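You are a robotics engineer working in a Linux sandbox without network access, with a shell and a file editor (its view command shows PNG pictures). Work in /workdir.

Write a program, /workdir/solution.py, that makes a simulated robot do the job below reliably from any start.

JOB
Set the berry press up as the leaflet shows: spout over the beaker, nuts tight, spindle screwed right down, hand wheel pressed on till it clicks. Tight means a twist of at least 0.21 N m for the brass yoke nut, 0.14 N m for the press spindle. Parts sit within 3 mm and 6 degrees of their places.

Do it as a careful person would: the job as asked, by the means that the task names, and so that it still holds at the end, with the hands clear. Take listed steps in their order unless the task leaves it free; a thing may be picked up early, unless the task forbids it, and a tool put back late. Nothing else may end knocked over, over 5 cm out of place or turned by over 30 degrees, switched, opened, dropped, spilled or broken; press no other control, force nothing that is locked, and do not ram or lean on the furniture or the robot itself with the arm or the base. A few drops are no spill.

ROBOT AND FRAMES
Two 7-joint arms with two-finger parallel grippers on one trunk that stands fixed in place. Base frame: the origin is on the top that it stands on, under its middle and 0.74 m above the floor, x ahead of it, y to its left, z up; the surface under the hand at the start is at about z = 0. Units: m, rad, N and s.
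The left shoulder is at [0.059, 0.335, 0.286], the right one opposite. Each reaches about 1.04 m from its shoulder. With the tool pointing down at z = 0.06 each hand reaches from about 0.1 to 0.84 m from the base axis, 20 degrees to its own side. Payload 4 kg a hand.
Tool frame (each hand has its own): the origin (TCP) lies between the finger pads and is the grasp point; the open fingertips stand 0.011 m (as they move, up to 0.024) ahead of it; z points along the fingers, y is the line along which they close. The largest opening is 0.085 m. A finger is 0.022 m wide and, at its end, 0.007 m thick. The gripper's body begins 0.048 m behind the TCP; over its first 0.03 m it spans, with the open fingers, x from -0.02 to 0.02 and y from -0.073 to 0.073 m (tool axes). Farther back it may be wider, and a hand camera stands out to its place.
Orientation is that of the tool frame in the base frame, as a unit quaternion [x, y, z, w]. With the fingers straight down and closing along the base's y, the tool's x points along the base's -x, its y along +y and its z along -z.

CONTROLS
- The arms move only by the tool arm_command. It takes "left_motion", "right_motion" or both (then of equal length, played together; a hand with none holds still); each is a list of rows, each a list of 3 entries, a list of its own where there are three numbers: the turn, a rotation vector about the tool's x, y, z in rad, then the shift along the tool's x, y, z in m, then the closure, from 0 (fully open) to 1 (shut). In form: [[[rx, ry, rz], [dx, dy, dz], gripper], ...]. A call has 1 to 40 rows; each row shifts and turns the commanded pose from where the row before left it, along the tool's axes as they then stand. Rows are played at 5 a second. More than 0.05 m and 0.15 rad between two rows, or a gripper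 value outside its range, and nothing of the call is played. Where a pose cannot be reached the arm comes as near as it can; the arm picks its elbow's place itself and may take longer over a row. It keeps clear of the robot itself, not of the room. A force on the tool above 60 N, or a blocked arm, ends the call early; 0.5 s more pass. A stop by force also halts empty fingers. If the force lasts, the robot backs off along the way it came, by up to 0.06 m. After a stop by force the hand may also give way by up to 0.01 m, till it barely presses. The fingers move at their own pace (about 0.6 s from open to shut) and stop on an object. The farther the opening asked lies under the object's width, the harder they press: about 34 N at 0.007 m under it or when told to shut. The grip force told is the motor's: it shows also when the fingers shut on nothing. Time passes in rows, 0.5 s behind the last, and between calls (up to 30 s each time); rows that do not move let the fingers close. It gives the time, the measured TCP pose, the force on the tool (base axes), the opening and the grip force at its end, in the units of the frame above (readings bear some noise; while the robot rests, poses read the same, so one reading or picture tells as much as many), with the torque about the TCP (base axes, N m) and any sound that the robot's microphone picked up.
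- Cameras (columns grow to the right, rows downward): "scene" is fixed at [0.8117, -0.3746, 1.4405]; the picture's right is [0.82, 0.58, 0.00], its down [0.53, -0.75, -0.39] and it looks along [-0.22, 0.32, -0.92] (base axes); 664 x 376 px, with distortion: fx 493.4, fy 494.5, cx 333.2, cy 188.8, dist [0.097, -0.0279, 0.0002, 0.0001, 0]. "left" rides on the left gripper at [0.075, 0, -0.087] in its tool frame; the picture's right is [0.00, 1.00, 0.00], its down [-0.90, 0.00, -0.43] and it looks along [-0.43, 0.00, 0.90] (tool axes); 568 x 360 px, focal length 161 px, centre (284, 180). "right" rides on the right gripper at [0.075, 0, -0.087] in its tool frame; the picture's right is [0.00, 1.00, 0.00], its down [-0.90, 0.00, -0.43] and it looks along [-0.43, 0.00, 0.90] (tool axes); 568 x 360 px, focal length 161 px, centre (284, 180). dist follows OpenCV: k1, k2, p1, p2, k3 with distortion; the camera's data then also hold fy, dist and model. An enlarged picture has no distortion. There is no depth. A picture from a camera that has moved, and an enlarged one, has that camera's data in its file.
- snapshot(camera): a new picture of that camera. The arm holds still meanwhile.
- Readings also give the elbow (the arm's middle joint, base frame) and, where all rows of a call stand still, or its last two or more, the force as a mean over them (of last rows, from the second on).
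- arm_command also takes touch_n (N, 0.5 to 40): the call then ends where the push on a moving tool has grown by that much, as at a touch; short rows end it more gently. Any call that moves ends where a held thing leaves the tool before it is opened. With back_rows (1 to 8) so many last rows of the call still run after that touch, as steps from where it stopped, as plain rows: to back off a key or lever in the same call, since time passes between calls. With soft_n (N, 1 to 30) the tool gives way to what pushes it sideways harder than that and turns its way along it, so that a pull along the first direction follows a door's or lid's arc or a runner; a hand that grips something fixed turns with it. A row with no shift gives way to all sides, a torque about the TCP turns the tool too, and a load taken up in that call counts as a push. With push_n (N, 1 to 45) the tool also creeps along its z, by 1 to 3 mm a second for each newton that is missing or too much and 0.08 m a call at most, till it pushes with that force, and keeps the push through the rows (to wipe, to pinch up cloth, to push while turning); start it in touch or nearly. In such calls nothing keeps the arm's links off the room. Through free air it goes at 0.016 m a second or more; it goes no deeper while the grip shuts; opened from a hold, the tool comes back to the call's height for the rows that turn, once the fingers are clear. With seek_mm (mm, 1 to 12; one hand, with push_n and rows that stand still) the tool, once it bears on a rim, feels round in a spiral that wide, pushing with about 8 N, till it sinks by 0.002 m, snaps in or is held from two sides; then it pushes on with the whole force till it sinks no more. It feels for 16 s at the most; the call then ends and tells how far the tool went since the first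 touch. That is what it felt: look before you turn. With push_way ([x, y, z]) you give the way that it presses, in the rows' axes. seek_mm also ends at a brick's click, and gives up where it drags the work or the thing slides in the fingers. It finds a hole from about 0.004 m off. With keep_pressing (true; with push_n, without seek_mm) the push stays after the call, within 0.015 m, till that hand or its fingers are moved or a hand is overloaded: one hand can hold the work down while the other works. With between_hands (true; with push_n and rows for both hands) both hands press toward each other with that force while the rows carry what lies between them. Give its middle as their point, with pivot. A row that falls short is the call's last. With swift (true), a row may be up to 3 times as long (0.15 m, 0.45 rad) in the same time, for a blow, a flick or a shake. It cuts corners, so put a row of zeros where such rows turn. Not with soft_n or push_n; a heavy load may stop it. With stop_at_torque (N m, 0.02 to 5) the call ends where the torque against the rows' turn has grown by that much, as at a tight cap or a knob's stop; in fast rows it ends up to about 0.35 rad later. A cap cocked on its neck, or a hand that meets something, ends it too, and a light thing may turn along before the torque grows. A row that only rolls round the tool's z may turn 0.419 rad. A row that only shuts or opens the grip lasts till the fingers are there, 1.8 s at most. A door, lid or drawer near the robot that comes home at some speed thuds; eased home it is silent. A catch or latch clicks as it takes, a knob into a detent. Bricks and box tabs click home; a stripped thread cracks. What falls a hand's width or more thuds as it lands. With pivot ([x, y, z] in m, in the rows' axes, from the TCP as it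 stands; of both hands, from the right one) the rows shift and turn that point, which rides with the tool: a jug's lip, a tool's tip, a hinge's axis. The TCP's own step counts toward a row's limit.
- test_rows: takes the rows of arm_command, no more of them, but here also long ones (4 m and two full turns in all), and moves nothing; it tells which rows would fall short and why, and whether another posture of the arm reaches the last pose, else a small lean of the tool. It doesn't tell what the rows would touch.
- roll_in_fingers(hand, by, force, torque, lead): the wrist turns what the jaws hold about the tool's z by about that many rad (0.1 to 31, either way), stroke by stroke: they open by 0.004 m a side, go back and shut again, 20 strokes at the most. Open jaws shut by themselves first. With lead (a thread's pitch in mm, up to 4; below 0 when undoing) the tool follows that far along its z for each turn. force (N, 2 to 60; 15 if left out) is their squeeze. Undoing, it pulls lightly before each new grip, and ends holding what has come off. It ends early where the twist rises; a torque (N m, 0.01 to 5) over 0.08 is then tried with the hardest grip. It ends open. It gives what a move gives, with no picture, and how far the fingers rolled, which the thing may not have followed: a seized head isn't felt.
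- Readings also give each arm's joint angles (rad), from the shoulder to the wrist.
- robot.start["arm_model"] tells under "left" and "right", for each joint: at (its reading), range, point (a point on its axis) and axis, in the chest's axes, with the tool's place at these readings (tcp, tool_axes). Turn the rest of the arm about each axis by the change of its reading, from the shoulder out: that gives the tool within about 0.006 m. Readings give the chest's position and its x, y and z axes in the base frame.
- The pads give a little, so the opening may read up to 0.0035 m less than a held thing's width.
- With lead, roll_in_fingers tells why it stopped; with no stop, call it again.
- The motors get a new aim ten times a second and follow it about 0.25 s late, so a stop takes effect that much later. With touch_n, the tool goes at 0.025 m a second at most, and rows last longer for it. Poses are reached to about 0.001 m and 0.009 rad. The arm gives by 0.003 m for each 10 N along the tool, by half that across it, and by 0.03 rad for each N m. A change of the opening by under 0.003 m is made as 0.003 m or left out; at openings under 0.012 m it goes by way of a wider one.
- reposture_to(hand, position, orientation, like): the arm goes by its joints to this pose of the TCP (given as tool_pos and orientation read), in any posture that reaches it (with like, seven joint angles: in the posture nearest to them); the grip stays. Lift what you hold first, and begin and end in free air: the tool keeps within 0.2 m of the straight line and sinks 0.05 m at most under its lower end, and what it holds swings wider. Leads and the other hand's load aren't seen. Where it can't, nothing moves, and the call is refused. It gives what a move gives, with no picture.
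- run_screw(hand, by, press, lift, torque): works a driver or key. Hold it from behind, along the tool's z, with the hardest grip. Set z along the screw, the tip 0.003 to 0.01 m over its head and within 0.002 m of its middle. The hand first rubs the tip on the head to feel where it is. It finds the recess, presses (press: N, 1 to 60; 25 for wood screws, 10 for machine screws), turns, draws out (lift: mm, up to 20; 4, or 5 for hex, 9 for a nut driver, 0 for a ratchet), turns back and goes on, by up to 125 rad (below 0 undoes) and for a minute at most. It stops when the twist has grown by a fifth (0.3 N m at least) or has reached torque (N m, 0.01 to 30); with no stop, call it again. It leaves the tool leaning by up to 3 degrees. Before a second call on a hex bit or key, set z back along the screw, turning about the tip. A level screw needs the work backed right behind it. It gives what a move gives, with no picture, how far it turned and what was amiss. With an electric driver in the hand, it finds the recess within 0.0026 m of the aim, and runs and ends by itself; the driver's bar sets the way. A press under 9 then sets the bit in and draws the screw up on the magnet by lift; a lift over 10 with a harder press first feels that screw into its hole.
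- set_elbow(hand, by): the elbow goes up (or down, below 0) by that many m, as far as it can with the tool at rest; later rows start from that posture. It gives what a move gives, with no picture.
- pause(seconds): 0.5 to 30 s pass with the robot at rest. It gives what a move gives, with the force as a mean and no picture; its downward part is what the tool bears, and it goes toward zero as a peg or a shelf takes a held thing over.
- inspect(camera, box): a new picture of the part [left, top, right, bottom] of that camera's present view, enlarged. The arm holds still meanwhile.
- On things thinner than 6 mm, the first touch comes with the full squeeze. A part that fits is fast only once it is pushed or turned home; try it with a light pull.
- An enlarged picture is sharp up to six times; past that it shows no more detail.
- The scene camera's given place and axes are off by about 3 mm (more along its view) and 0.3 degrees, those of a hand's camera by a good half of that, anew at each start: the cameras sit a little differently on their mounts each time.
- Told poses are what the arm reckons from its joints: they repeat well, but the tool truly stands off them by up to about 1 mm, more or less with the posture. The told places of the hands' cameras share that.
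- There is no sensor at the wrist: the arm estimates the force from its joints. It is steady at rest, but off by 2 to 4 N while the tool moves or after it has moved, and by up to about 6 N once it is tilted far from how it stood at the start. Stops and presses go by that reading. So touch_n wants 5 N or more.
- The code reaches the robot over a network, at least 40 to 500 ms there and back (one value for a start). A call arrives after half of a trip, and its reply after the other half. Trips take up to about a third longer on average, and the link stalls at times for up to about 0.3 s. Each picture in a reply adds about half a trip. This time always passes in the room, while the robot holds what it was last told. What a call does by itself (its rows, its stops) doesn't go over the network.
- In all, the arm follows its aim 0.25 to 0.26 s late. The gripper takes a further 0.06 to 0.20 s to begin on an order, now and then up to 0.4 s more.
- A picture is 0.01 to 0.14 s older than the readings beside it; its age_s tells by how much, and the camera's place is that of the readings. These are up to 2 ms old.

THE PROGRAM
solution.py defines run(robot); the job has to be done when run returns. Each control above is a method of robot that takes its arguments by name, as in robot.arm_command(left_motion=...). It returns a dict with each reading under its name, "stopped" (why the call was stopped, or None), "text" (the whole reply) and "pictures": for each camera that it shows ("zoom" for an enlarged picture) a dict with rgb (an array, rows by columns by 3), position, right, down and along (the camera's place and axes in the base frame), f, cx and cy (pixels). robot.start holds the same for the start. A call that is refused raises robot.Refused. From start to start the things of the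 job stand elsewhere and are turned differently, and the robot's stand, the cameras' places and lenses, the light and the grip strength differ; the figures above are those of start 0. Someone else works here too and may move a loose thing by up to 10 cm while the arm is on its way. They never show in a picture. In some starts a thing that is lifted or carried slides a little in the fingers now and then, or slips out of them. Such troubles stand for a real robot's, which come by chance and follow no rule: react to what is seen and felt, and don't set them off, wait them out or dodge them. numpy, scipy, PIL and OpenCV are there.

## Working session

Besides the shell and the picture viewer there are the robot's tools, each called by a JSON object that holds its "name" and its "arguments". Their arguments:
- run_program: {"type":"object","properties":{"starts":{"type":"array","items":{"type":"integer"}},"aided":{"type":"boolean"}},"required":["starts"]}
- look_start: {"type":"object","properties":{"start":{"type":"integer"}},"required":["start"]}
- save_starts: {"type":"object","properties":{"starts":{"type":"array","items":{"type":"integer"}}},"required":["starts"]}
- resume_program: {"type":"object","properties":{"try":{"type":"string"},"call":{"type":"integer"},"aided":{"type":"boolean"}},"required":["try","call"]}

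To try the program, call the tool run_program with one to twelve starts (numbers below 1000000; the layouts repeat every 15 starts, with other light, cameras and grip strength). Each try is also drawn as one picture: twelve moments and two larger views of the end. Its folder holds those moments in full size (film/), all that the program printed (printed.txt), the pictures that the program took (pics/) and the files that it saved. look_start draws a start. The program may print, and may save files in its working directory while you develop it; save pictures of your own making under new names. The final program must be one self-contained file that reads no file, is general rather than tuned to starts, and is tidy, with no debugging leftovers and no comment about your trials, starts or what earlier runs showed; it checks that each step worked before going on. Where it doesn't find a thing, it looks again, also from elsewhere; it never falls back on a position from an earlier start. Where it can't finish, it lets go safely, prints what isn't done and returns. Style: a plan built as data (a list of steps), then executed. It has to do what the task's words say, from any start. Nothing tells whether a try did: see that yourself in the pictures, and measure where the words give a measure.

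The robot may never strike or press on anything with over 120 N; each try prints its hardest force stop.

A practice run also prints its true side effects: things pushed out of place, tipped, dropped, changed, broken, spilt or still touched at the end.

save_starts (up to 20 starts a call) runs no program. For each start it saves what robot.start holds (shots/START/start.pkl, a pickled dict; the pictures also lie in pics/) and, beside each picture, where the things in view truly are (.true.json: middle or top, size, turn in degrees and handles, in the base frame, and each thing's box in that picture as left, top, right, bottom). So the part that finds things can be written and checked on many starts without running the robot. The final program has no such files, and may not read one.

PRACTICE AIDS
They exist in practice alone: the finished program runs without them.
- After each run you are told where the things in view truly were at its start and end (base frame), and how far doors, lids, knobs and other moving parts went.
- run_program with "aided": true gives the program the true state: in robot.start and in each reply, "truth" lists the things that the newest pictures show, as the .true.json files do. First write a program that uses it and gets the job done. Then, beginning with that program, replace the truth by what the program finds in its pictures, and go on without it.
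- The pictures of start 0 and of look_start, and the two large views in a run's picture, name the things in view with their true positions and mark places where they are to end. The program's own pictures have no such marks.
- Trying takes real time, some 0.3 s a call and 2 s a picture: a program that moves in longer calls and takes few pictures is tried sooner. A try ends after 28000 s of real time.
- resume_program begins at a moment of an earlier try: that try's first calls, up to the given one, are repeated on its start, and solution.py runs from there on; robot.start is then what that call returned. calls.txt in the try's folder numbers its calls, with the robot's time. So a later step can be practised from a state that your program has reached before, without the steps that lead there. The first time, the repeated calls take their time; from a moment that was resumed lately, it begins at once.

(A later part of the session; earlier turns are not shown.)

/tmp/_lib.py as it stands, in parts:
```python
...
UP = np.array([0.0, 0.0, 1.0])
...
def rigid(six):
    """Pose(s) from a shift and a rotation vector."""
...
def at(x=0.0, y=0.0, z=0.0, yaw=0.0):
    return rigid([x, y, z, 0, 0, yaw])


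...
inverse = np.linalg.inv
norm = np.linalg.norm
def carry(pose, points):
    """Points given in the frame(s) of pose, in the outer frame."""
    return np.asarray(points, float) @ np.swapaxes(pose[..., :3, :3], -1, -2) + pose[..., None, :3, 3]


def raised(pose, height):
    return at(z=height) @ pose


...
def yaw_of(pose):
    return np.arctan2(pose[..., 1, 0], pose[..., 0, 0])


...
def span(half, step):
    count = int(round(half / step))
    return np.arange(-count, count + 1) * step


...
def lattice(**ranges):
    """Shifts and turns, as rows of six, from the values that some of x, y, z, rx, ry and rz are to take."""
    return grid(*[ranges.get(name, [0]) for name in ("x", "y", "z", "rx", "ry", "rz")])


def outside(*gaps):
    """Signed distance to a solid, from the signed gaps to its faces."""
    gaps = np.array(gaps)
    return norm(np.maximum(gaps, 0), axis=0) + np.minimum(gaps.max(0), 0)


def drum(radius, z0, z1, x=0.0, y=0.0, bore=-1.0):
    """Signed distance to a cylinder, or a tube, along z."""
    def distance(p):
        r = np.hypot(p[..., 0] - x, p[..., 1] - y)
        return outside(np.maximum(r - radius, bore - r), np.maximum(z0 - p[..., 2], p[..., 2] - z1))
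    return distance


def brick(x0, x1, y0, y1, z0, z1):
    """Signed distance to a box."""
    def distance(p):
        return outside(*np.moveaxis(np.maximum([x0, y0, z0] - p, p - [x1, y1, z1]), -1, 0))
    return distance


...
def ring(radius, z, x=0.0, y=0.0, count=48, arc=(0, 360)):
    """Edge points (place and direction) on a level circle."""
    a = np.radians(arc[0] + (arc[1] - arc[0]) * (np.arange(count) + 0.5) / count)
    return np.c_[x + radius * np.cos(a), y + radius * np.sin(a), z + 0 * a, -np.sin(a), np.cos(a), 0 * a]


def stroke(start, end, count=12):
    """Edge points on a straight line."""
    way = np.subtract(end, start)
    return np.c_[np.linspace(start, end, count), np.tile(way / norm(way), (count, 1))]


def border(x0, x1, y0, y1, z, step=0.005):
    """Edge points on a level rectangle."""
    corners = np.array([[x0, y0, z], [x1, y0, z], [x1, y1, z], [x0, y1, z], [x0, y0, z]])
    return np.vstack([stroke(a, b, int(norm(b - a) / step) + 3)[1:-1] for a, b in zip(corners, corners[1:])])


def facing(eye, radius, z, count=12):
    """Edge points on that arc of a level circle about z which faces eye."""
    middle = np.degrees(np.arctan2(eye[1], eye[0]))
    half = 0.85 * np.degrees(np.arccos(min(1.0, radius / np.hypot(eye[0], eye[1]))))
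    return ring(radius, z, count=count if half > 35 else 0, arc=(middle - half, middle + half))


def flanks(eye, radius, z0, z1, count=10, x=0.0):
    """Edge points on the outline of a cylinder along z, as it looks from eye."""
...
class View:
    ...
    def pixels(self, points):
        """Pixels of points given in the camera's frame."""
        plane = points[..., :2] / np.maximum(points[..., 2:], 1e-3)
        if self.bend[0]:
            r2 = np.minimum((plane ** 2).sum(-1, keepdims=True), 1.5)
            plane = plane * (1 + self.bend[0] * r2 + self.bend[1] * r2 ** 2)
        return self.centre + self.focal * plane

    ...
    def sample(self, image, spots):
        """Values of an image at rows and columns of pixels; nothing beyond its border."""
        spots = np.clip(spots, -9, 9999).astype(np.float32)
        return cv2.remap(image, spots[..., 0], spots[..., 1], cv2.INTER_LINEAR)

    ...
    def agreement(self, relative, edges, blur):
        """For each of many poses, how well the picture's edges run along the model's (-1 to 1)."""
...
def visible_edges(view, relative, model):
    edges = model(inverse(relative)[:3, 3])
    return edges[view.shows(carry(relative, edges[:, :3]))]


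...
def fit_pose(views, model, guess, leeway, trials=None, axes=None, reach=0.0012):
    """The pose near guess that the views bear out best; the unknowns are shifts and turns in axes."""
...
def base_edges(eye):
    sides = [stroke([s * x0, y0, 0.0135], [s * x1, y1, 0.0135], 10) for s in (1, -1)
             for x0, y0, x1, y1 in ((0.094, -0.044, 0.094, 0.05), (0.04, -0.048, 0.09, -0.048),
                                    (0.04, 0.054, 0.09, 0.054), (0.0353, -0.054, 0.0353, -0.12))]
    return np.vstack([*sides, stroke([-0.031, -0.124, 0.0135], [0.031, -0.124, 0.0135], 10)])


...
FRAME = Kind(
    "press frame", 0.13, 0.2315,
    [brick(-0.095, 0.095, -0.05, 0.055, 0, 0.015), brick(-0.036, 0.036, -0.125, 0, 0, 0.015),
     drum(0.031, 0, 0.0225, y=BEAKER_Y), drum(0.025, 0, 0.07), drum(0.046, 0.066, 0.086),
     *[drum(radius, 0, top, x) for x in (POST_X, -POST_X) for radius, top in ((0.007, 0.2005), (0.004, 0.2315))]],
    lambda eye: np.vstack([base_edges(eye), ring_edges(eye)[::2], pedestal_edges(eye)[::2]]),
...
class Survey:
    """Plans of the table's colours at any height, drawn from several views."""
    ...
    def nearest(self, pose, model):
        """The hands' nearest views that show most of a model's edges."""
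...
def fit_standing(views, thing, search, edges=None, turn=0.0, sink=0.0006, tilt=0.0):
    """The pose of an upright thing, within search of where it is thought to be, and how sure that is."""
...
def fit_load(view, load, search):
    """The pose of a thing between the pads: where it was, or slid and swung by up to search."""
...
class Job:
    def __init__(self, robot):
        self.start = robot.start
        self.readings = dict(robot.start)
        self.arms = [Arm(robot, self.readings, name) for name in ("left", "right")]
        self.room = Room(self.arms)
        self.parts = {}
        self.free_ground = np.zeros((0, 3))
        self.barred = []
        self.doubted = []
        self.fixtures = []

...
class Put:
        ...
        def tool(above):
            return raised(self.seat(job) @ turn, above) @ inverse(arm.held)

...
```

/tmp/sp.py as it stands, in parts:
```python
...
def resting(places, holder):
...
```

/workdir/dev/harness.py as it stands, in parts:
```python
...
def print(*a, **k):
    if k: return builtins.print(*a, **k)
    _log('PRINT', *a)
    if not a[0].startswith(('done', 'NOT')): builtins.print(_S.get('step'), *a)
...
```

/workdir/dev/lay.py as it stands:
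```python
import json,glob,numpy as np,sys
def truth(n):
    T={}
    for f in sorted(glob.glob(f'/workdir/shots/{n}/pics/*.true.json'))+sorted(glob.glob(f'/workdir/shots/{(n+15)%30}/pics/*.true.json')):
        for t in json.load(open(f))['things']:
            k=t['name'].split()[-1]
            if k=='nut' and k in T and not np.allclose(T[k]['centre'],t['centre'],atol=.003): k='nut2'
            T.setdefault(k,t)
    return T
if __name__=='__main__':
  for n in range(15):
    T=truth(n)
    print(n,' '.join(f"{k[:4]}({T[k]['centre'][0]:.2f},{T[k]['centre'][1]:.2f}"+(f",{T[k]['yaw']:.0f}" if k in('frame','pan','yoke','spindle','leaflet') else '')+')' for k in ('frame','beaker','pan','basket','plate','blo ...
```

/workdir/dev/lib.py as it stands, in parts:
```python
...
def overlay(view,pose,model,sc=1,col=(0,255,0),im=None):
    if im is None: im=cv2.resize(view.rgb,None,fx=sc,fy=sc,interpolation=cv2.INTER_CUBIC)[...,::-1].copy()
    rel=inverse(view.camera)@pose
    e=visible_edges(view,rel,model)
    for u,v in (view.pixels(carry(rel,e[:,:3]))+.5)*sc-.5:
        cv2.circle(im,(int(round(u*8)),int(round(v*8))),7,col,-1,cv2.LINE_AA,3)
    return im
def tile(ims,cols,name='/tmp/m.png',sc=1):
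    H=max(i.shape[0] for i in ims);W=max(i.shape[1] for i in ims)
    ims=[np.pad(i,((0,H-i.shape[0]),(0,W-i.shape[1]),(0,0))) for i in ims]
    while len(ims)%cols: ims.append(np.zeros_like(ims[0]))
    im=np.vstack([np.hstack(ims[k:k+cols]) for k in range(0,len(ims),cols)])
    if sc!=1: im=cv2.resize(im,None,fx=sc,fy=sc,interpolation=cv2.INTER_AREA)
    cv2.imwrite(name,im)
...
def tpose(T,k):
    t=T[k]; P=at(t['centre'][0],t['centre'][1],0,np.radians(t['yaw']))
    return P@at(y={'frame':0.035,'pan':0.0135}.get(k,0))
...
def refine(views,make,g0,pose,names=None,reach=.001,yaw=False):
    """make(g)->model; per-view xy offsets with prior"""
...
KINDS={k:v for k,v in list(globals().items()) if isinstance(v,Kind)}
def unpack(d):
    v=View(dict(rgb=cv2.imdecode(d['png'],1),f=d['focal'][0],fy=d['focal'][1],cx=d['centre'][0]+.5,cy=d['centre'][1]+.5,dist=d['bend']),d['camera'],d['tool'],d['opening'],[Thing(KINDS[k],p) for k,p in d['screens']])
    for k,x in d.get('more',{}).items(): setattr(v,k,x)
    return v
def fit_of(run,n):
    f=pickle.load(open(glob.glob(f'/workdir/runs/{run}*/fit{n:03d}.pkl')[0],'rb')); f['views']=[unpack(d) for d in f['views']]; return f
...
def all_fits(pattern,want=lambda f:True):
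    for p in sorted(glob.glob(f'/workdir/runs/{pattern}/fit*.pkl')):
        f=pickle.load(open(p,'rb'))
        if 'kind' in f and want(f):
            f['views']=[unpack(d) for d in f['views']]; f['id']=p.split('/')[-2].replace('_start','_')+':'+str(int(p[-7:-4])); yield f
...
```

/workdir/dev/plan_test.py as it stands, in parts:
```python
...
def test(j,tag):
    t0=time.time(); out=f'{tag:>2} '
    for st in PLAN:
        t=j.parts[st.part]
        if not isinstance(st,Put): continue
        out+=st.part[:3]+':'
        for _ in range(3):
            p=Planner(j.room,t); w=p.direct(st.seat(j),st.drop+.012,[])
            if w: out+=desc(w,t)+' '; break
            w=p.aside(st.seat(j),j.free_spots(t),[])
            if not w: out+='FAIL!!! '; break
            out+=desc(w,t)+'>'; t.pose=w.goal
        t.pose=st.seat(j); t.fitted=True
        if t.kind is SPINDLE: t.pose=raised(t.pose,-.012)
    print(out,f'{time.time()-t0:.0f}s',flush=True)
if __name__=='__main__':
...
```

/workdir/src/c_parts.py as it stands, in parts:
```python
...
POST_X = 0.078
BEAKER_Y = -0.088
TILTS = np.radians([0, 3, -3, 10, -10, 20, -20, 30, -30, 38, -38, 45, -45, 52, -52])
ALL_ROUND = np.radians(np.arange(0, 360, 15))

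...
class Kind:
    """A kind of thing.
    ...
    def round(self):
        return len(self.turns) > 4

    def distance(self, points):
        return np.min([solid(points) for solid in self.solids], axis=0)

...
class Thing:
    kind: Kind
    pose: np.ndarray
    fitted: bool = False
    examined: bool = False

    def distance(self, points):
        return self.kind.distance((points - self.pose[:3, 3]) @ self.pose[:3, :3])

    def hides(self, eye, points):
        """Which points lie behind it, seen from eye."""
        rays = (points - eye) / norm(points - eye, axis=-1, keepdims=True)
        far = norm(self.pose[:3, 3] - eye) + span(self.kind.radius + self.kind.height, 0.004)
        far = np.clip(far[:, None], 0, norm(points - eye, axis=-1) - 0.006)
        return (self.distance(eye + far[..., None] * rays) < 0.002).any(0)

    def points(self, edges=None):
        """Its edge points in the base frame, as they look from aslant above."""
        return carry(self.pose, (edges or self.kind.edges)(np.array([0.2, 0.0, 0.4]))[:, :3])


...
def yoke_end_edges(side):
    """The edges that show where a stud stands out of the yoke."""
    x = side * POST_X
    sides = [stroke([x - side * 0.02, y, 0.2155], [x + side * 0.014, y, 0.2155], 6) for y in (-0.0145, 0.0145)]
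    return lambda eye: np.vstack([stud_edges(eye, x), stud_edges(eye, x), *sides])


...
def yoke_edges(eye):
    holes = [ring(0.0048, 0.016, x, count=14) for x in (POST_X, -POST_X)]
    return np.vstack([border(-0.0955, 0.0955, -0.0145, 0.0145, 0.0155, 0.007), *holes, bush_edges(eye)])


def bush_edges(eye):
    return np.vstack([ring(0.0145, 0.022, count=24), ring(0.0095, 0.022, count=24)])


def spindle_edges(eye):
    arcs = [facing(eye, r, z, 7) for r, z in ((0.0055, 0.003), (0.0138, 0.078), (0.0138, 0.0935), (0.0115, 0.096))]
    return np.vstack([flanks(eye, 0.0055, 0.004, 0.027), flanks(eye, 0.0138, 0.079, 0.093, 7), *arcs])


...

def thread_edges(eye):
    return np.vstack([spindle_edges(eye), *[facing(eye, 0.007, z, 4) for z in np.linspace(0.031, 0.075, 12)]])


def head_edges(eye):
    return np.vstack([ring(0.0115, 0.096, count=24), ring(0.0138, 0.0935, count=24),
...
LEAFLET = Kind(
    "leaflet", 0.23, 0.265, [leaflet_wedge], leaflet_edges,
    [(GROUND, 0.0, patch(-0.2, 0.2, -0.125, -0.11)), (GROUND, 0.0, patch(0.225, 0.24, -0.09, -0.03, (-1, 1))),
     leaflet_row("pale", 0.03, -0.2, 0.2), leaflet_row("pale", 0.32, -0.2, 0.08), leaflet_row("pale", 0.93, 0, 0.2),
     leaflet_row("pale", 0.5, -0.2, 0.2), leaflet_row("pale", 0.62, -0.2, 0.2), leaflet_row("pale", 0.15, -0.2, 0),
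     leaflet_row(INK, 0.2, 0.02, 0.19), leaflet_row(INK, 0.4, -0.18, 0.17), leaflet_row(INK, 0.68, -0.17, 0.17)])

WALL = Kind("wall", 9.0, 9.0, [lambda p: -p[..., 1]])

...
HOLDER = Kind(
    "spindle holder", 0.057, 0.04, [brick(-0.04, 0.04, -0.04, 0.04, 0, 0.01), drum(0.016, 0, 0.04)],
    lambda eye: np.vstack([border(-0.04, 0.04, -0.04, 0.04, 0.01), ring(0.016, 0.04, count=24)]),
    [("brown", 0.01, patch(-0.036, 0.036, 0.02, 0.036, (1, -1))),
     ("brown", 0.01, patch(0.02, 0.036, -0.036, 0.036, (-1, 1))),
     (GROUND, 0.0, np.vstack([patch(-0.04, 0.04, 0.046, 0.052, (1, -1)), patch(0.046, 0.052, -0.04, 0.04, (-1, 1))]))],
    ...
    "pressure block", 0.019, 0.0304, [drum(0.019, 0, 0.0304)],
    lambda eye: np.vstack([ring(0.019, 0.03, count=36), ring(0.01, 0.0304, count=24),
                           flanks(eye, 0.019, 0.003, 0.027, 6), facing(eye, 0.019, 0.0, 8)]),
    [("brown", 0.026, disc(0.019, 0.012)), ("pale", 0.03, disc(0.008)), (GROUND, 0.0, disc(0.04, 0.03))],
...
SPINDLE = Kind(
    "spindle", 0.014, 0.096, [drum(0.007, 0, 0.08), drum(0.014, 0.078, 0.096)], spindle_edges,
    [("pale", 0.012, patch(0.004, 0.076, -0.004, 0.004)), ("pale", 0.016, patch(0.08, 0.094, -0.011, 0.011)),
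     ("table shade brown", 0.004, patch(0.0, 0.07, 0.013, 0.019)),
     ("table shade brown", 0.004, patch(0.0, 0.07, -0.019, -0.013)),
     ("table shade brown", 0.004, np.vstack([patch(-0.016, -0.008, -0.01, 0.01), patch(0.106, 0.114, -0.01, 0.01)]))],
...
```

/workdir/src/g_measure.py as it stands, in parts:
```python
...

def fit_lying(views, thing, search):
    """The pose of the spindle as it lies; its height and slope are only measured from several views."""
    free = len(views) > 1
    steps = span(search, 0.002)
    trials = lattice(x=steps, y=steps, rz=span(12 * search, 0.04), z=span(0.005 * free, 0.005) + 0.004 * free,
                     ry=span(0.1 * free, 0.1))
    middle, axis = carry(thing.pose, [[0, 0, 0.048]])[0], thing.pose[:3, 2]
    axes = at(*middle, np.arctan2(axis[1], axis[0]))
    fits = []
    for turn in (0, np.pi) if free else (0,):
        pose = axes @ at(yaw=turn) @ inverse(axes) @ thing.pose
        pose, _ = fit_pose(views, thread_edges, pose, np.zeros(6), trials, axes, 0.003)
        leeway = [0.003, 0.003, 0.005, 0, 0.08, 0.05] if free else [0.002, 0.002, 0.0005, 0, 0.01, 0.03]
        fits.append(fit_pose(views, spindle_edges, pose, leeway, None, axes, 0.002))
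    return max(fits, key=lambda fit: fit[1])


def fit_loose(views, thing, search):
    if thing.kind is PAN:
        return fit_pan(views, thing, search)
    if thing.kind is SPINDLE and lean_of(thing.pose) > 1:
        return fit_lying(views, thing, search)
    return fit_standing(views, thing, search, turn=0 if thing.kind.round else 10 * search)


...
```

```bash
cd /workdir && python3 - <<'E'
import re
p='src/c_parts.py'; s=open(p).read()
s=s.replace('''    fitted: bool = False
    examined: bool = False
''','''    fitted: bool = False
    examined: bool = False
    beneath: "Thing" = None
''')
s=s.replace('''        rays = (points - eye) / norm(points - eye, axis=-1, keepdims=True)
        far = norm(self.pose[:3, 3] - eye) + span(self.kind.radius + self.kind.height, 0.004)
        far = np.clip(far[:, None], 0, norm(points - eye, axis=-1) - 0.006)
        return (self.distance(eye + far[..., None] * rays) < 0.002).any(0)
''','''        rays = (points - eye).reshape(-1, 3)
        lengths = norm(rays, axis=1)
        far, hidden, going = np.zeros(len(rays)), np.zeros(len(rays), bool), np.arange(len(rays))
        while len(going):
            gaps = self.distance(eye + rays[going] * (far / lengths)[going, None])
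            hidden[going], far[going] = gaps < 0.002, far[going] + gaps
            going = going[(gaps >= 0.002) & (far[going] < lengths[going] - 0.006)]
        return hidden.reshape(points.shape[:-1])
''')
s=s.replace('''"spindle holder", 0.057, 0.04, [brick(-0.04, 0.04, -0.04, 0.04, 0, 0.01), drum(0.016, 0, 0.04)],
    lambda eye: np.vstack([border(-0.04, 0.04, -0.04, 0.04, 0.01), ring(0.016, 0.04, count=24)]),''','''"spindle holder", 0.057, 0.04, [brick(-0.04, 0.04, -0.04, 0.04, 0, 0.008), drum(0.016, 0, 0.04)],
    lambda eye: np.vstack([border(-0.0398, 0.0398, -0.0398, 0.0398, 0.008), ring(0.0158, 0.04, count=24),
                           ring(0.0074, 0.04, count=12)]),''')
s=s.replace('''def thread_edges(eye):
    return np.vstack([spindle_edges(eye), *[facing(eye, 0.007, z, 4) for z in np.linspace(0.031, 0.075, 12)]])


''','')
open(p,'w').write(s)

p='src/g_measure.py'; s=open(p).read()
a=s.index('def fit_lying'); b=s.index('def fit_loose')
s=s[:a]+'''def resting(places, holder):
    """How the spindle comes to rest on the table and the holder's foot, with its middle and heading at places."""
    stations = np.array([0.003, 0.01, 0.018, 0.026, 0.034, 0.044, 0.054, 0.062, 0.068, 0.074, 0.079, 0.086, 0.093])
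    under = carry(inverse(holder.pose) @ places, np.outer(stations - 0.048, [1, 0, 0]))
    heights = spindle_radius(stations) + 0.008 * (abs(under).max(-1) < 0.0405)
    levers = stations - SPINDLE_BALANCE
    behind, ahead = levers < 0, levers > 0
    slopes = (heights[:, None, ahead] - heights[:, behind, None]) / (levers[ahead] - levers[behind, None])
    rises = (heights[:, behind, None] - slopes * levers[behind, None]).reshape(len(places), -1)
    slope = slopes.reshape(rises.shape)[np.arange(len(places)), rises.argmax(1)]
    lying = np.zeros((len(places), 6))
    lying[:, 2], lying[:, 4] = rises.max(1) + (0.048 - SPINDLE_BALANCE) * slope, np.pi / 2 - np.arctan(slope)
    return places @ rigid(lying) @ at(z=-0.048, yaw=np.pi)


def steeliness(view, relatives):
    """For each pose of the spindle, how much bluer the picture is inside its outline than just outside."""
    logs = np.log(cv2.GaussianBlur(view.rgb.astype(np.float32), (0, 0), 1.0) + 12)
    eye = inverse(relatives[len(relatives) // 2])[:3, 3]
    side = np.cross(UP, eye) / np.hypot(*eye[:2])
    stations = np.r_[np.linspace(0.003, 0.075, 12), 0.082, 0.087, 0.092]
    axis, radii = np.outer(stations, UP), spindle_radius(stations)
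    inner = [axis + np.outer(share * radii, side) for share in (-0.45, 0, 0.45)]
    outer = [axis + np.outer(sign * (radii + 0.004), side) for sign in (-1, 1)]
    outer += [np.outer([-wide, 0, wide], side) + z * UP for wide, z in ((0.0, -0.005), (0.008, 0.104))]
    inner, outer = (view.sample(logs[..., 2] - logs[..., 0], view.pixels(carry(relatives, np.vstack(points)))).mean(1)
                    for points in (inner, outer))
    return inner - outer


def fit_lying(views, thing, search):
    """The pose of the spindle as it lies, by its colour and then by its edges; a wide search tries it both ways round."""
    def place_of(pose):
        return at(*carry(pose, [[0, 0, 0.048]])[0, :2], 0, np.arctan2(pose[1, 2], pose[0, 2]))

    steps = span(search, max(0.001, search / 8))
    moves = rigid(lattice(x=steps, y=steps, rz=span(22 * search, max(0.02, 2.5 * search))))
    fits = []
    for turn in (0, np.pi) if search > 0.01 else (0,):
        poses = resting(place_of(thing.pose) @ at(yaw=turn) @ moves, thing.beneath)
        scores = np.zeros(len(poses))
        for view in views:
            relatives = inverse(view.camera) @ poses
            edges = visible_edges(view, relatives[len(poses) // 2], spindle_outline)
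            if len(edges):
                scores += 0.6 * view.agreement(relatives, edges, search / 16) + 2 * steeliness(view, relatives)
        fits.append((poses[scores.argmax()], scores.max() / len(views)))
    pose, support = max(fits, key=lambda fit: fit[1])
    trials = lattice(x=span(0.005, 0.0005), y=span(0.001, 0.0005), z=span(0.001, 0.001), rz=span(0.02, 0.02))
    return fit_pose(views, spindle_edges, pose, [0.003, 0.001, 0.0006, 0, 0.006, 0.015], trials,
                    raised(place_of(pose), 0.011), 0.001)[0], support


'''+s[b:]
open(p,'w').write(s)
p='src/c_parts.py'; s=open(p).read()
s=s.replace('''def spindle_edges(eye):''','''def spindle_radius(stations):
    return np.select([stations < 0.028, stations < 0.078], [0.0055, 0.0068], 0.0133)


def spindle_edges(eye):''')
s=s.replace('BEAKER_Y = -0.088\n','BEAKER_Y = -0.088\nSPINDLE_BALANCE = 0.065\n')
open(p,'w').write(s)
E
cat > dev/regs.py <<'E'
# regs.py GLOB: regression of the lying-spindle fits
exec(open('/workdir/dev/lib.py').read())
E=[];A=[]
for f in all_fits(sys.argv[1],lambda f:f['kind']=='SPINDLE' and f['tag']=='fit_lying'):
    ts=[t for t in f['truth'] if t['name'].endswith('spindle')]
    n=int(f['id'].split('_')[1].split(':')[0]); H=Thing(HOLDER,tpose(truth_of(n%15),'holder'))
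    if not ts: continue
    t=ts[0]; Q,s=fit_lying(f['views'],Thing(SPINDLE,f['guess'],beneath=H),.016 if len(f['views'])>1 else .008)
    e=lambda P:np.round((carry(P,[[0,0,.048]])[0]-t['centre'])*1000,1)
    if norm(e(f['guess'])[:2])>25: A.append(s); continue
    if norm(e(Q))>2.5 or s<.5: print(f['id'],len(f['views']),e(Q),f'{s:.2f}')
    E.append([*e(Q),s])
E=np.array(E); print(len(E),E.mean(0),E.std(0),np.sort(E[:,3])[:5],'absent',np.sort(A)[::-1][:6])
E
python3 dev/regs.py '02[13]_*'; python3 dev/regl.py '02[13]_*'
```

```text
023_50:74 1 [-2.2 -0.7 -1.1] 0.74
63 [-0.0714  0.0063 -0.1667  0.7497] [0.805  0.7012 0.504  0.0841] [0.5979 0.5989 0.6028 0.6112 0.648 ] absent [0.2822 0.2674 0.2178 0.2147 0.1992 0.18  ]
021_0:72 spindle s=0.79 off [ 2.3 -0.  -4.5] [-0.1 -2.3  0.3] err [ 1.6 -3.5  1. ] tilt 1 -0.6 yaw 0.0
023_46:32 pressure block s=0.81 off [-1.2  0.   1.2] [0.2 3.  0. ] err [-1.4 -1.1 -2.3] tilt 1 +2.0 yaw 0.0
023_47:43 yoke s=0.79 off [-0.2  0.1  1.2] [ 0.3  2.2 -0.2] err [ 0.1 -0.1  0.6] tilt 3 -2.5 yaw -0.3
023_47:67 spindle s=0.73 off [-0.3 -0.3  1.2] [ 0.2  3.  -0.8] err [ 0.3 -0.3  1.1] tilt 0 +0.4 yaw 0.0
023_48:12 juice pan s=0.65 off [ 2.7 -0.2 -3.5] [-1.2 -2.2  3.9] err [-0.5  0.6  2.8] tilt 1 +2.1 yaw 0.6
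023_48:64 spindle s=0.46 off [-1.3  0.   3. ] [ 0.2  2.5 -0.4] err [-0.4  3.6 -0.6] tilt 2 +0.5 yaw 0.0
023_48:65 spindle s=0.80 off [-2.7  0.5  4.6] [-0.2  1.6  1.3] err [0.3 0.7 0. ] tilt 2 -0.1 yaw 0.0
023_49:32 pressure block s=0.81 off [-2.1 -0.2  1.3] [-0.   2.4  0. ] err [-0.8 -0.1 -2.3] tilt 1 +2.4 yaw 0.0
023_50:72 spindle s=0.74 off [ 1.5  0.  -0.1] [-0.  -0.1  0.1] err [-0.4  0.4 -1.9] tilt 88 -3.1 yaw 0.0
023_53:40 pressure block s=0.86 off [-1.  -0.1  1.6] [-0.   1.9  0. ] err [-1.1  0.7 -2.8] tilt 1 +0.6 yaw 0.0
023_54:42 pressure block s=0.80 off [-1.4  0.1  1.9] [ 0.   2.1 -0. ] err [-0.6 -0.6 -2.4] tilt 0 +2.0 yaw 0.0
023_54:48 yoke s=0.68 off [-1.4 -0.   1.2] [0.4 2.  0.3] err [-0.1 -0.7  0.4] tilt 0 +2.3 yaw -0.3
023_55:65 spindle s=0.53 off [ 0.5 -0.1 -0. ] [-0.   0.2  0. ] err [ 1.1  1.4 -0.4] tilt 1 -0.6 yaw 0.0
beaker          n=26 smin 0.79 mean [ 0.88  0.07  0.01 -0.4   0.13  0.  ] sd [0.5 0.6 0.5 0.3 0. ]
juice pan       n=26 smin 0.62 mean [ 0.85  0.15 -0.03  0.28  0.08  0.07] sd [0.5 0.7 0.8 0.6 0.5]
basket          n=26 smin 0.67 mean [ 0.72  0.08 -0.16 -0.12  0.12  0.  ] sd [0.4 0.6 0.7 0.4 0. ]
press plate     n=24 smin 0.73 mean [ 0.84  0.02  0.    0.09 -0.07  0.  ] sd [0.5 0.5 0.5 0.5 0. ]
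pressure block  n=22 smin 0.70 mean [ 0.81 -0.36 -0.25 -0.76  0.3   0.  ] sd [0.6 0.5 1.2 1.1 0. ]
yoke            n=22 smin 0.60 mean [ 0.71  0.42 -0.32  0.48  0.09 -0.17] sd [0.5 0.5 0.6 1.2 0.3]
nut             n=40 smin 0.58 mean [ 0.74  0.59 -0.2   0.99 -0.24  0.  ] sd [0.5 0.6 0.5 0.5 0. ]
spindle         n=24 smin 0.46 mean [ 0.72  0.19  0.08 -0.12 -0.45  0.  ] sd [0.8 1.4 0.9 0.8 0. ]
hand wheel      n=16 smin 0.80 mean [ 0.9  -0.09  0.03 -0.7   0.16  0.  ] sd [0.4 0.4 0.4 0.3 0. ]
```

```bash
cd /workdir && cat > /tmp/t.py <<'E'
exec(open('/workdir/dev/lib.py').read())
ims=[]
for r,n in (('023_start46',32),('023_start47',43),('023_start48',64),('021_start0',72),('023_start54',48),('023_start55',65)):
    f=fit_of(r,n); K=KINDS[f['kind']]; v=f['views'][0]; G=v.tool@f['nominal']; P,s=fit_load(v,Thing(K,G),.01)
    ims.append(overlay(v,G,K.edges,1.1,(0,0,255),overlay(v,P,K.edges,1.1)))
tile(ims,3)
E
python3 /tmp/t.py
```

```text
(no output)
```

View /tmp/m.png

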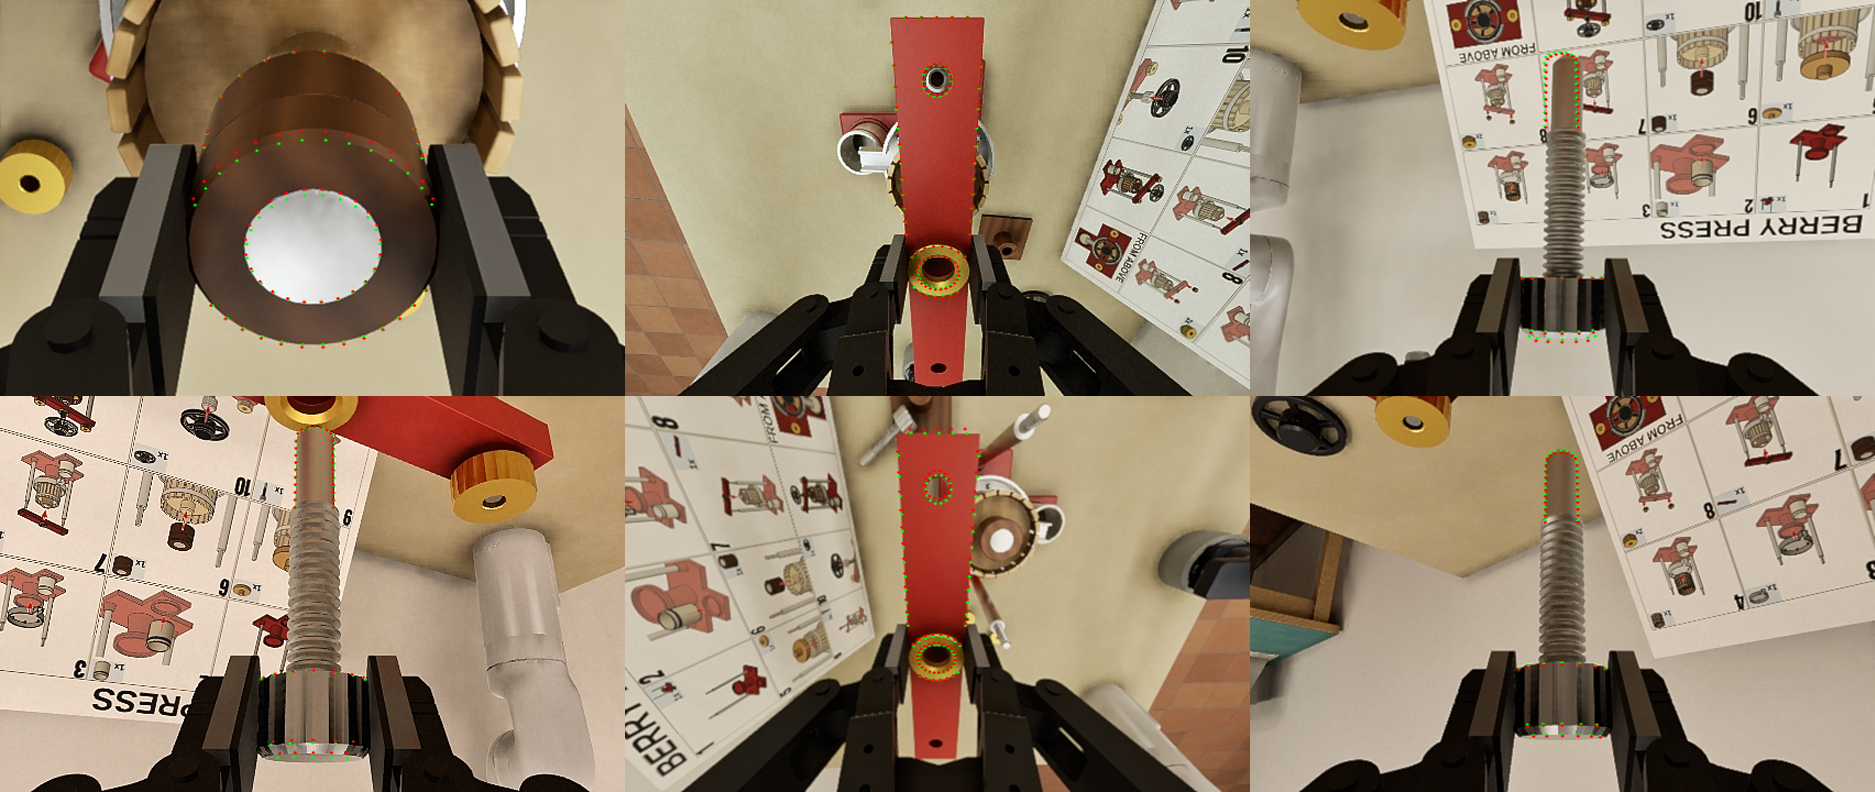

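```bash
cd /workdir && cat > /tmp/t.py <<'E'
exec(open('/workdir/dev/lib.py').read())
import io,contextlib
def go(kind,mk,g0,callers,reach=.0005):
    G=[]; ims=[]
    for f in all_fits('023_*',lambda f:f['kind']==kind and f['caller'] in callers):
        if f.get('support',1)<.6: continue
        P=f['pose'] if f['caller']!='load' else f['views'][0].tool@f['nominal']
        if f['caller']=='locate': P=raised(P,-P[2,3])
        try:
            with contextlib.redirect_stdout(io.StringIO()): g,Q=refine(f['views'],mk,g0,P,reach=reach,yaw=True)
        except Exception as e: continue
        G.append(g)
        if len(ims)<2: ims.append(overlay(f['views'][0],Q,mk(g),1.5))
    G=np.array(G)*1000; print(kind,callers,len(G),np.median(G,0).round(2),G.std(0).round(2)); return ims
mk=lambda g:(lambda eye: np.vstack([ring(g[0],g[1],count=36),ring(.01,.0304,count=24),flanks(eye,.019,.003,.027,6),facing(eye,.019,g[2],10),facing(eye,.019,g[3],10)]))
ims=go('BLOCK',mk,[.0178,.03,.0283,.0],('locate',))+go('BLOCK',mk,[.0178,.03,.0283,.0],('load',))
mk=lambda g:(lambda eye: np.vstack([*[stroke([-.09,s*g[0],.016],[.09,s*g[0],.016],25) for s in (1,-1)],*[stroke([s*g[1],-.011,.016],[s*g[1],.011,.016],6) for s in (1,-1)],*[ring(g[2],.016,x,count=14) for x in (.078,-.078)],ring(g[3],g[4],count=24),ring(g[5],g[4],count=24)]))
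ims+=go('YOKE',mk,[.0145,.0955,.0048,.0145,.022,.0095],('locate',))
go('YOKE',mk,[.0145,.0955,.0048,.0145,.022,.0095],('load',))
tile(ims,2)
E
python3 /tmp/t.py
```

```text
BLOCK ('locate',) 23 [18.1  30.31 28.86  0.34] [0.08 0.26 0.26 0.38]
BLOCK ('load',) 20 [18.16 30.19 28.84  0.02] [0.1  0.36 0.16 0.39]
YOKE ('locate',) 20 [14.85 95.75  4.53 14.55 22.23  9.58] [0.05 0.24 0.24 0.13 0.35 0.08]
YOKE ('load',) 20 [14.71 95.48  4.72 14.55 21.63  9.5 ] [0.14 0.17 0.19 0.29 0.57 0.09]
```

```bash
cd /workdir && python3 - <<'E'
p='src/c_parts.py'; s=open(p).read()
s=s.replace('''np.vstack([ring(0.019, 0.03, count=36), ring(0.01, 0.0304, count=24),
                           flanks(eye, 0.019, 0.003, 0.027, 6), facing(eye, 0.019, 0.0, 8)]),''','''np.vstack([ring(0.0181, 0.03, count=36), ring(0.01, 0.0303, count=24),
                           flanks(eye, 0.019, 0.003, 0.027, 6), facing(eye, 0.019, 0.0, 8)]),''')
s=s.replace('''    holes = [ring(0.0048, 0.016, x, count=14) for x in (POST_X, -POST_X)]
    return np.vstack([border(-0.0955, 0.0955, -0.0145, 0.0145, 0.0155, 0.007), *holes, bush_edges(eye)])''','''    holes = [ring(0.0046, 0.016, x, count=14) for x in (POST_X, -POST_X)]
    return np.vstack([border(-0.0957, 0.0957, -0.0148, 0.0148, 0.016, 0.007), *holes, bush_edges(eye)])''')
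s=s.replace('''    sides = [stroke([x - side * 0.02, y, 0.2155], [x + side * 0.014, y, 0.2155], 6) for y in (-0.0145, 0.0145)]''','''    sides = [stroke([x - side * 0.02, y, 0.216], [x + side * 0.014, y, 0.216], 6) for y in (-0.0148, 0.0148)]''')
s=s.replace('''WALL = Kind("wall", 9.0, 9.0, [lambda p: -p[..., 1]])''','''WALL = Kind("wall", 9.0, 9.0, [lambda p: -p[..., 1]], lambda eye: stroke([-0.5, 0, 0], [0.5, 0, 0], 100))''')
open(p,'w').write(s)
E
python3 dev/regl.py '02[13]_*' BLOCK,YOKE; cat > /tmp/t.py <<'E'
exec(open('/workdir/dev/lib.py').read())
ims=[]
for r in sorted(glob.glob('/workdir/runs/02[23]_*'),key=lambda r:int(r.split('start')[1])%15):
    n=int(r.split('start')[1])
    for k in (2,3):
        f=fit_of(r.split('/')[-1],k)
        if 'fixtures' in f: break
    V=[f['views'][0],f['views'][1],f['views'][-1]]; L=f['fixtures'][1]; out=f'{n%15:2d} {n} old {-inverse(f["fixtures"][2])[1,3]:.3f}'
    for views in (V,f['views']):
        for v in views: v.screens=[Thing(LEAFLET,L)]
        G=L@at(y=.13); tr=lattice(y=span(.045,.002),rz=span(.16,.004))
        vs=[v for v in views if len(visible_edges(v,inverse(v.camera)@G,WALL.edges))>25]
        P,s=fit_pose(vs,WALL.edges,G,[0,.04,0,0,0,.1],tr,None,.004)
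        out+=f'  | {len(vs)} {-inverse(P)[1,3]:.3f} {np.degrees(yaw_of(P)):.1f} s={s:.2f}'
    print(out)
    if n in(50,52): ims+=[overlay(v,P,WALL.edges,1) for v in V]
tile(ims,3)
E
python3 /tmp/t.py
```

```text
pressure block  n=22 smin 0.89 mean [ 0.94 -0.26 -0.29 -0.27 -0.06  0.  ] sd [0.5 0.4 0.5 0.4 0. ]
yoke            n=22 smin 0.59 mean [ 0.72  0.5  -0.33  0.58 -0.01 -0.16] sd [0.5 0.6 0.6 0.4 0.3]
 1 46 old 0.451  | 1 0.462 -0.5 s=0.77  | 3 0.462 -0.8 s=0.61
 1 31 old 0.447  | 1 0.453 -0.3 s=0.78  | 3 0.465 -0.9 s=0.48
 2 47 old 0.451  | 1 0.445 179.5 s=0.74  | 3 0.463 -179.4 s=0.65
 2 32 old 0.434  | 1 0.465 179.5 s=0.53  | 3 0.466 -178.9 s=0.54
 3 48 old 0.442  | 2 0.451 -179.7 s=0.65  | 3 0.441 179.4 s=0.50
 4 49 old 0.794  | 2 0.798 -89.9 s=0.61  | 2 0.798 -89.9 s=0.61
 4 34 old 0.797  | 1 0.802 -89.9 s=0.43  | 1 0.802 -89.9 s=0.43
 5 35 old 0.408  | 1 0.448 0.2 s=0.83  | 2 0.448 0.2 s=0.89
 5 50 old 0.459  | 1 0.454 -0.2 s=0.70  | 2 0.454 -0.3 s=0.79
 6 36 old 0.409  | 1 0.460 -0.3 s=0.88  | 3 0.462 -0.8 s=0.66
 6 51 old 0.456  | 1 0.437 -0.1 s=0.77  | 3 0.461 -0.5 s=0.45
 7 52 old 0.470  | 1 0.457 -0.5 s=0.95  | 2 0.457 -0.5 s=0.88
 7 37 old 0.451  | 1 0.458 -0.5 s=0.56  | 3 0.458 -0.5 s=0.65
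 8 38 old 0.446  | 1 0.444 -179.9 s=0.55  | 3 0.443 -179.8 s=0.53
 8 53 old 0.456  | 1 0.455 179.2 s=0.48  | 3 0.464 -179.5 s=0.41
 9 39 old 0.794  | 1 0.766 -89.6 s=0.49  | 1 0.766 -89.6 s=0.49
 9 54 old 0.794  | 2 0.795 -90.2 s=0.73  | 2 0.795 -90.2 s=0.73
10 55 old 0.447  | 1 0.459 -0.3 s=0.68  | 3 0.462 -0.6 s=0.64
10 40 old 0.411  | 1 0.448 0.3 s=0.74  | 2 0.448 0.2 s=0.76
11 41 old 0.468  | 1 0.436 -179.1 s=0.45  | 3 0.465 -179.2 s=0.41
11 56 old 0.460  | 1 0.451 -179.9 s=0.75  | 3 0.459 -179.7 s=0.39
12 57 old 0.588  | 1 0.610 -45.9 s=0.96  | 3 0.604 -45.4 s=0.75
12 42 old 0.592  | 2 0.607 -44.2 s=0.57  | 4 0.601 -44.0 s=0.45
13 43 old 0.450  | 1 0.468 -0.5 s=0.86  | 3 0.462 -0.9 s=0.65
```

View /tmp/m.png

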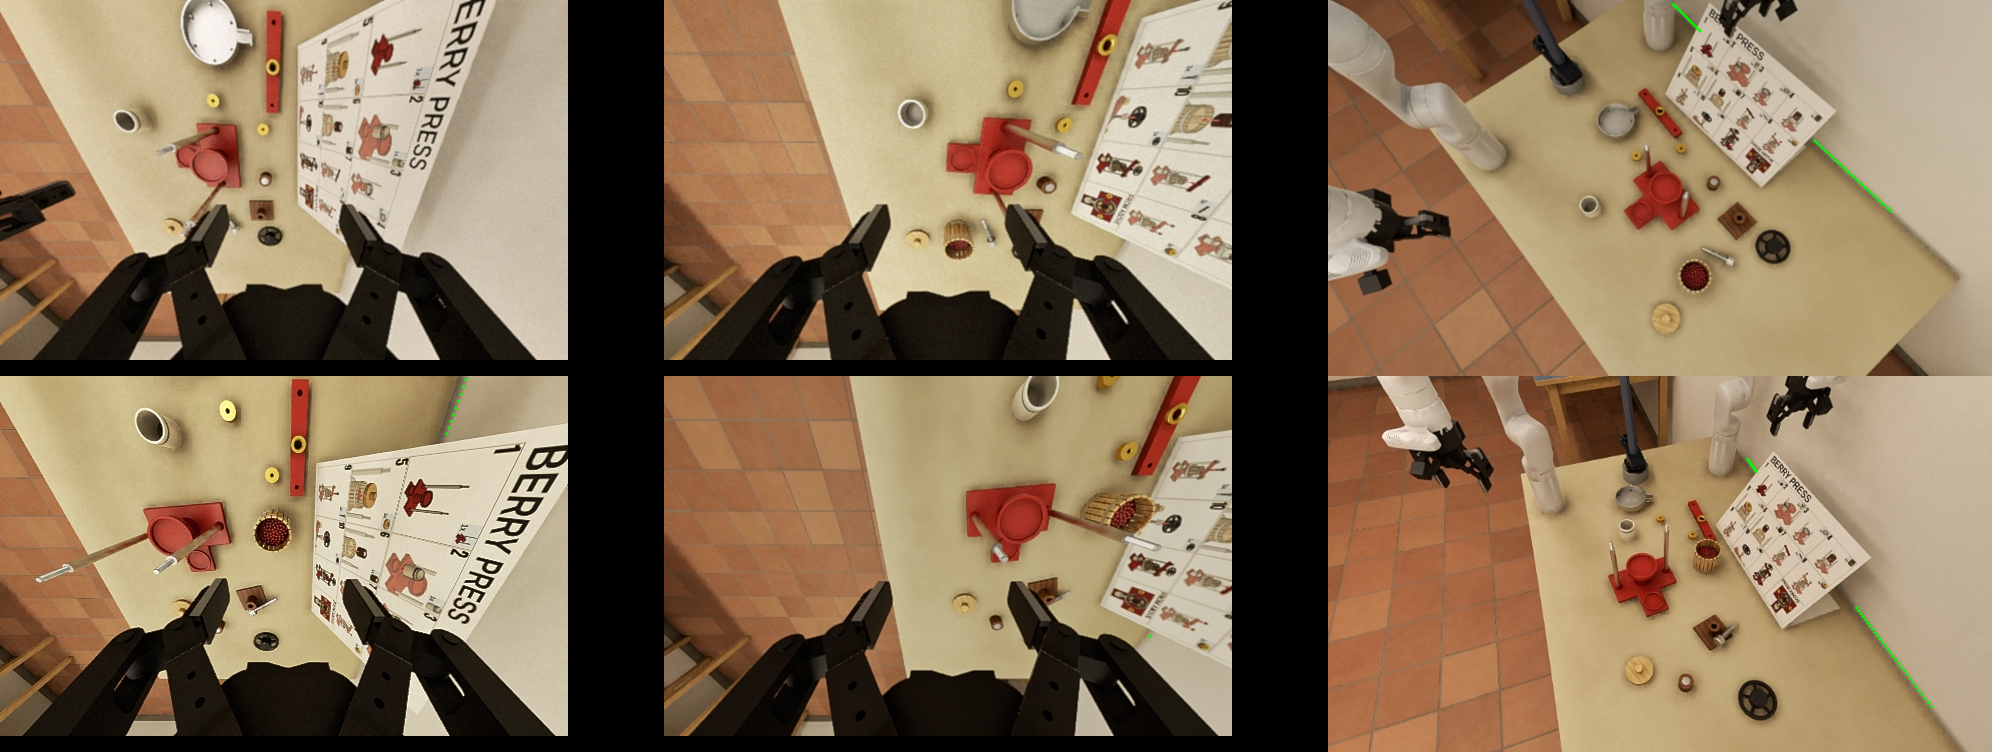

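```bash
cd /workdir && cat > /tmp/t.py <<'E'
exec(open('/workdir/dev/lib.py').read())
import time
rng=np.random.default_rng(0)
def upright(eye): return np.vstack([base_edges(eye),*[flanks(eye,.007,.12,.195,8,x) for x in (POST_X,-POST_X)]])
for p in sorted(glob.glob('/workdir/runs/023*/fit*.pkl')):
    f=pickle.load(open(p,'rb'))
    if f['tag']!='survey' or int(p[-7:-4])<5: continue
    views=[unpack(d) for d in f['views']]; t=[t for t in f['truth'] if t['name'].endswith('frame')][0]
    T=at(*t['centre'][:2],0,np.radians(t['yaw']))@at(y=.035); out=p.split('/')[-2][-2:]+':'+p[-7:-4]
    S=Survey.__new__(Survey); S.views=views; vs=S.nearest(T,base_edges)
    for m in (base_edges,upright):
        P,s=fit_standing(vs,Thing(FRAME,T),.003,m,.03,sink=0); d=inverse(T)@P; out+=f' | {len(vs)} {norm(d[:2,3])*1000:.1f} s={s:.2f}'
        for k in range(2):
            a=rng.uniform(0,7); G=T@at(.09*np.cos(a),.09*np.sin(a),0,rng.uniform(-.6,.6)); t0=time.time()
            vg=S.nearest(G,base_edges)
            s0=fit_standing(vg,Thing(FRAME,G),.003,m,.03,sink=0)[1]
            tr=lattice(x=span(.11,.007),y=span(.11,.007),rz=span(.8,.07))
            P,_=fit_pose(vg,m,G,[.1,.1,0,0,0,1],tr,None,.006); P,s=fit_standing(vg,Thing(FRAME,P),.003,m,.03,sink=0); d=inverse(T)@P
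            out+=f' [{s0:.2f} {norm(d[:2,3])*1000:.0f} {s:.2f}]'
    print(out,f'{time.time()-t0:.0f}s',flush=True)
E
python3 /tmp/t.py
```

```text
46:060 | 4 1.4 s=0.55 [0.15 2 0.57] [0.07 0 0.53] | 4 1.4 s=0.50 [0.04 1 0.46] [0.07 2 0.50] 1s
46:073 | 2 1.4 s=0.44 [0.09 2 0.45] [0.09 1 0.45] | 2 1.3 s=0.46 [0.08 2 0.46] [0.08 2 0.44] 1s
46:081 | 4 2.3 s=0.42 [0.12 1 0.40] [0.11 3 0.44] | 4 2.2 s=0.38 [0.06 1 0.33] [0.09 2 0.36] 1s
46:084 | 4 3.0 s=0.39 [0.10 2 0.38] [0.06 1 0.50] | 4 1.8 s=0.35 [0.11 1 0.40] [0.08 2 0.37] 1s
46:087 | 2 2.8 s=0.42 [0.09 2 0.47] [0.04 3 0.42] | 2 1.4 s=0.44 [0.05 1 0.46] [0.10 2 0.47] 1s
47:014 | 4 2.3 s=0.63 [0.11 1 0.53] [0.10 1 0.53] | 4 2.0 s=0.60 [0.08 1 0.56] [0.15 2 0.60] 1s
50:061 | 4 2.1 s=0.45 [0.07 2 0.45] [0.06 2 0.45] | 4 1.2 s=0.41 [0.09 1 0.41] [0.11 1 0.44] 1s
50:067 | 4 0.8 s=0.48 [0.10 1 0.45] [0.13 1 0.47] | 4 0.3 s=0.42 [0.11 1 0.37] [0.13 0 0.43] 1s
51:034 | 4 1.4 s=0.53 [0.12 1 0.59] [0.08 1 0.51] | 4 1.5 s=0.57 [0.07 1 0.58] [0.06 2 0.58] 1s
53:018 | 4 1.4 s=0.60 [0.10 1 0.69] [0.13 1 0.65] | 4 1.3 s=0.63 [0.04 1 0.62] [0.08 1 0.58] 1s
53:057 | 4 1.4 s=0.45 [0.15 2 0.45] [0.16 2 0.48] | 4 1.8 s=0.40 [0.08 1 0.45] [0.08 2 0.44] 1s
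53:060 | 4 2.2 s=0.51 [0.11 2 0.49] [0.06 1 0.46] | 4 1.1 s=0.51 [0.08 1 0.47] [0.04 1 0.48] 1s
54:014 | 3 1.8 s=0.55 [0.11 2 0.71] [0.10 2 0.71] | 3 1.1 s=0.57 [0.08 1 0.59] [0.11 0 0.57] 1s
54:020 | 4 1.6 s=0.55 [0.05 1 0.56] [0.07 1 0.48] | 4 1.5 s=0.58 [0.11 1 0.59] [0.10 1 0.53] 1s
54:073 | 3 1.1 s=0.56 [0.03 2 0.54] [0.18 2 0.54] | 3 0.7 s=0.55 [0.09 2 0.60] [0.05 1 0.52] 1s
54:076 | 4 1.7 s=0.39 [0.12 2 0.49] [0.08 2 0.42] | 4 1.4 s=0.44 [0.11 1 0.44] [0.11 1 0.44] 1s
54:079 | 3 0.8 s=0.52 [0.15 2 0.59] [0.12 1 0.57] | 3 0.8 s=0.49 [0.09 1 0.50] [0.15 0 0.52] 1s
54:082 | 3 2.0 s=0.53 [0.09 2 0.54] [0.08 2 0.55] | 3 0.2 s=0.51 [0.09 1 0.52] [0.09 2 0.57] 0s
56:013 | 4 2.0 s=0.56 [0.04 2 0.56] [0.07 2 0.59] | 4 1.7 s=0.59 [0.04 2 0.53] [0.09 2 0.58] 1s
56:018 | 4 2.5 s=0.57 [0.10 3 0.56] [0.13 2 0.57] | 4 2.0 s=0.51 [0.09 2 0.46] [0.03 2 0.46] 1s
56:022 | 4 1.5 s=0.57 [0.05 2 0.56] [0.07 1 0.57] | 4 1.1 s=0.60 [0.08 1 0.60] [0.07 1 0.59] 1s
56:027 | 4 1.2 s=0.57 [0.10 1 0.58] [0.14 2 0.61] | 4 1.0 s=0.57 [0.09 2 0.55] [0.07 1 0.57] 1s
56:031 | 4 1.9 s=0.57 [0.05 1 0.63] [0.12 2 0.53] | 4 1.9 s=0.53 [0.09 2 0.53] [0.14 2 0.53] 1s
57:013 | 3 2.5 s=0.50 [0.03 1 0.53] [0.11 1 0.53] | 3 0.6 s=0.53 [0.09 1 0.50] [0.06 1 0.49] 1s
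```

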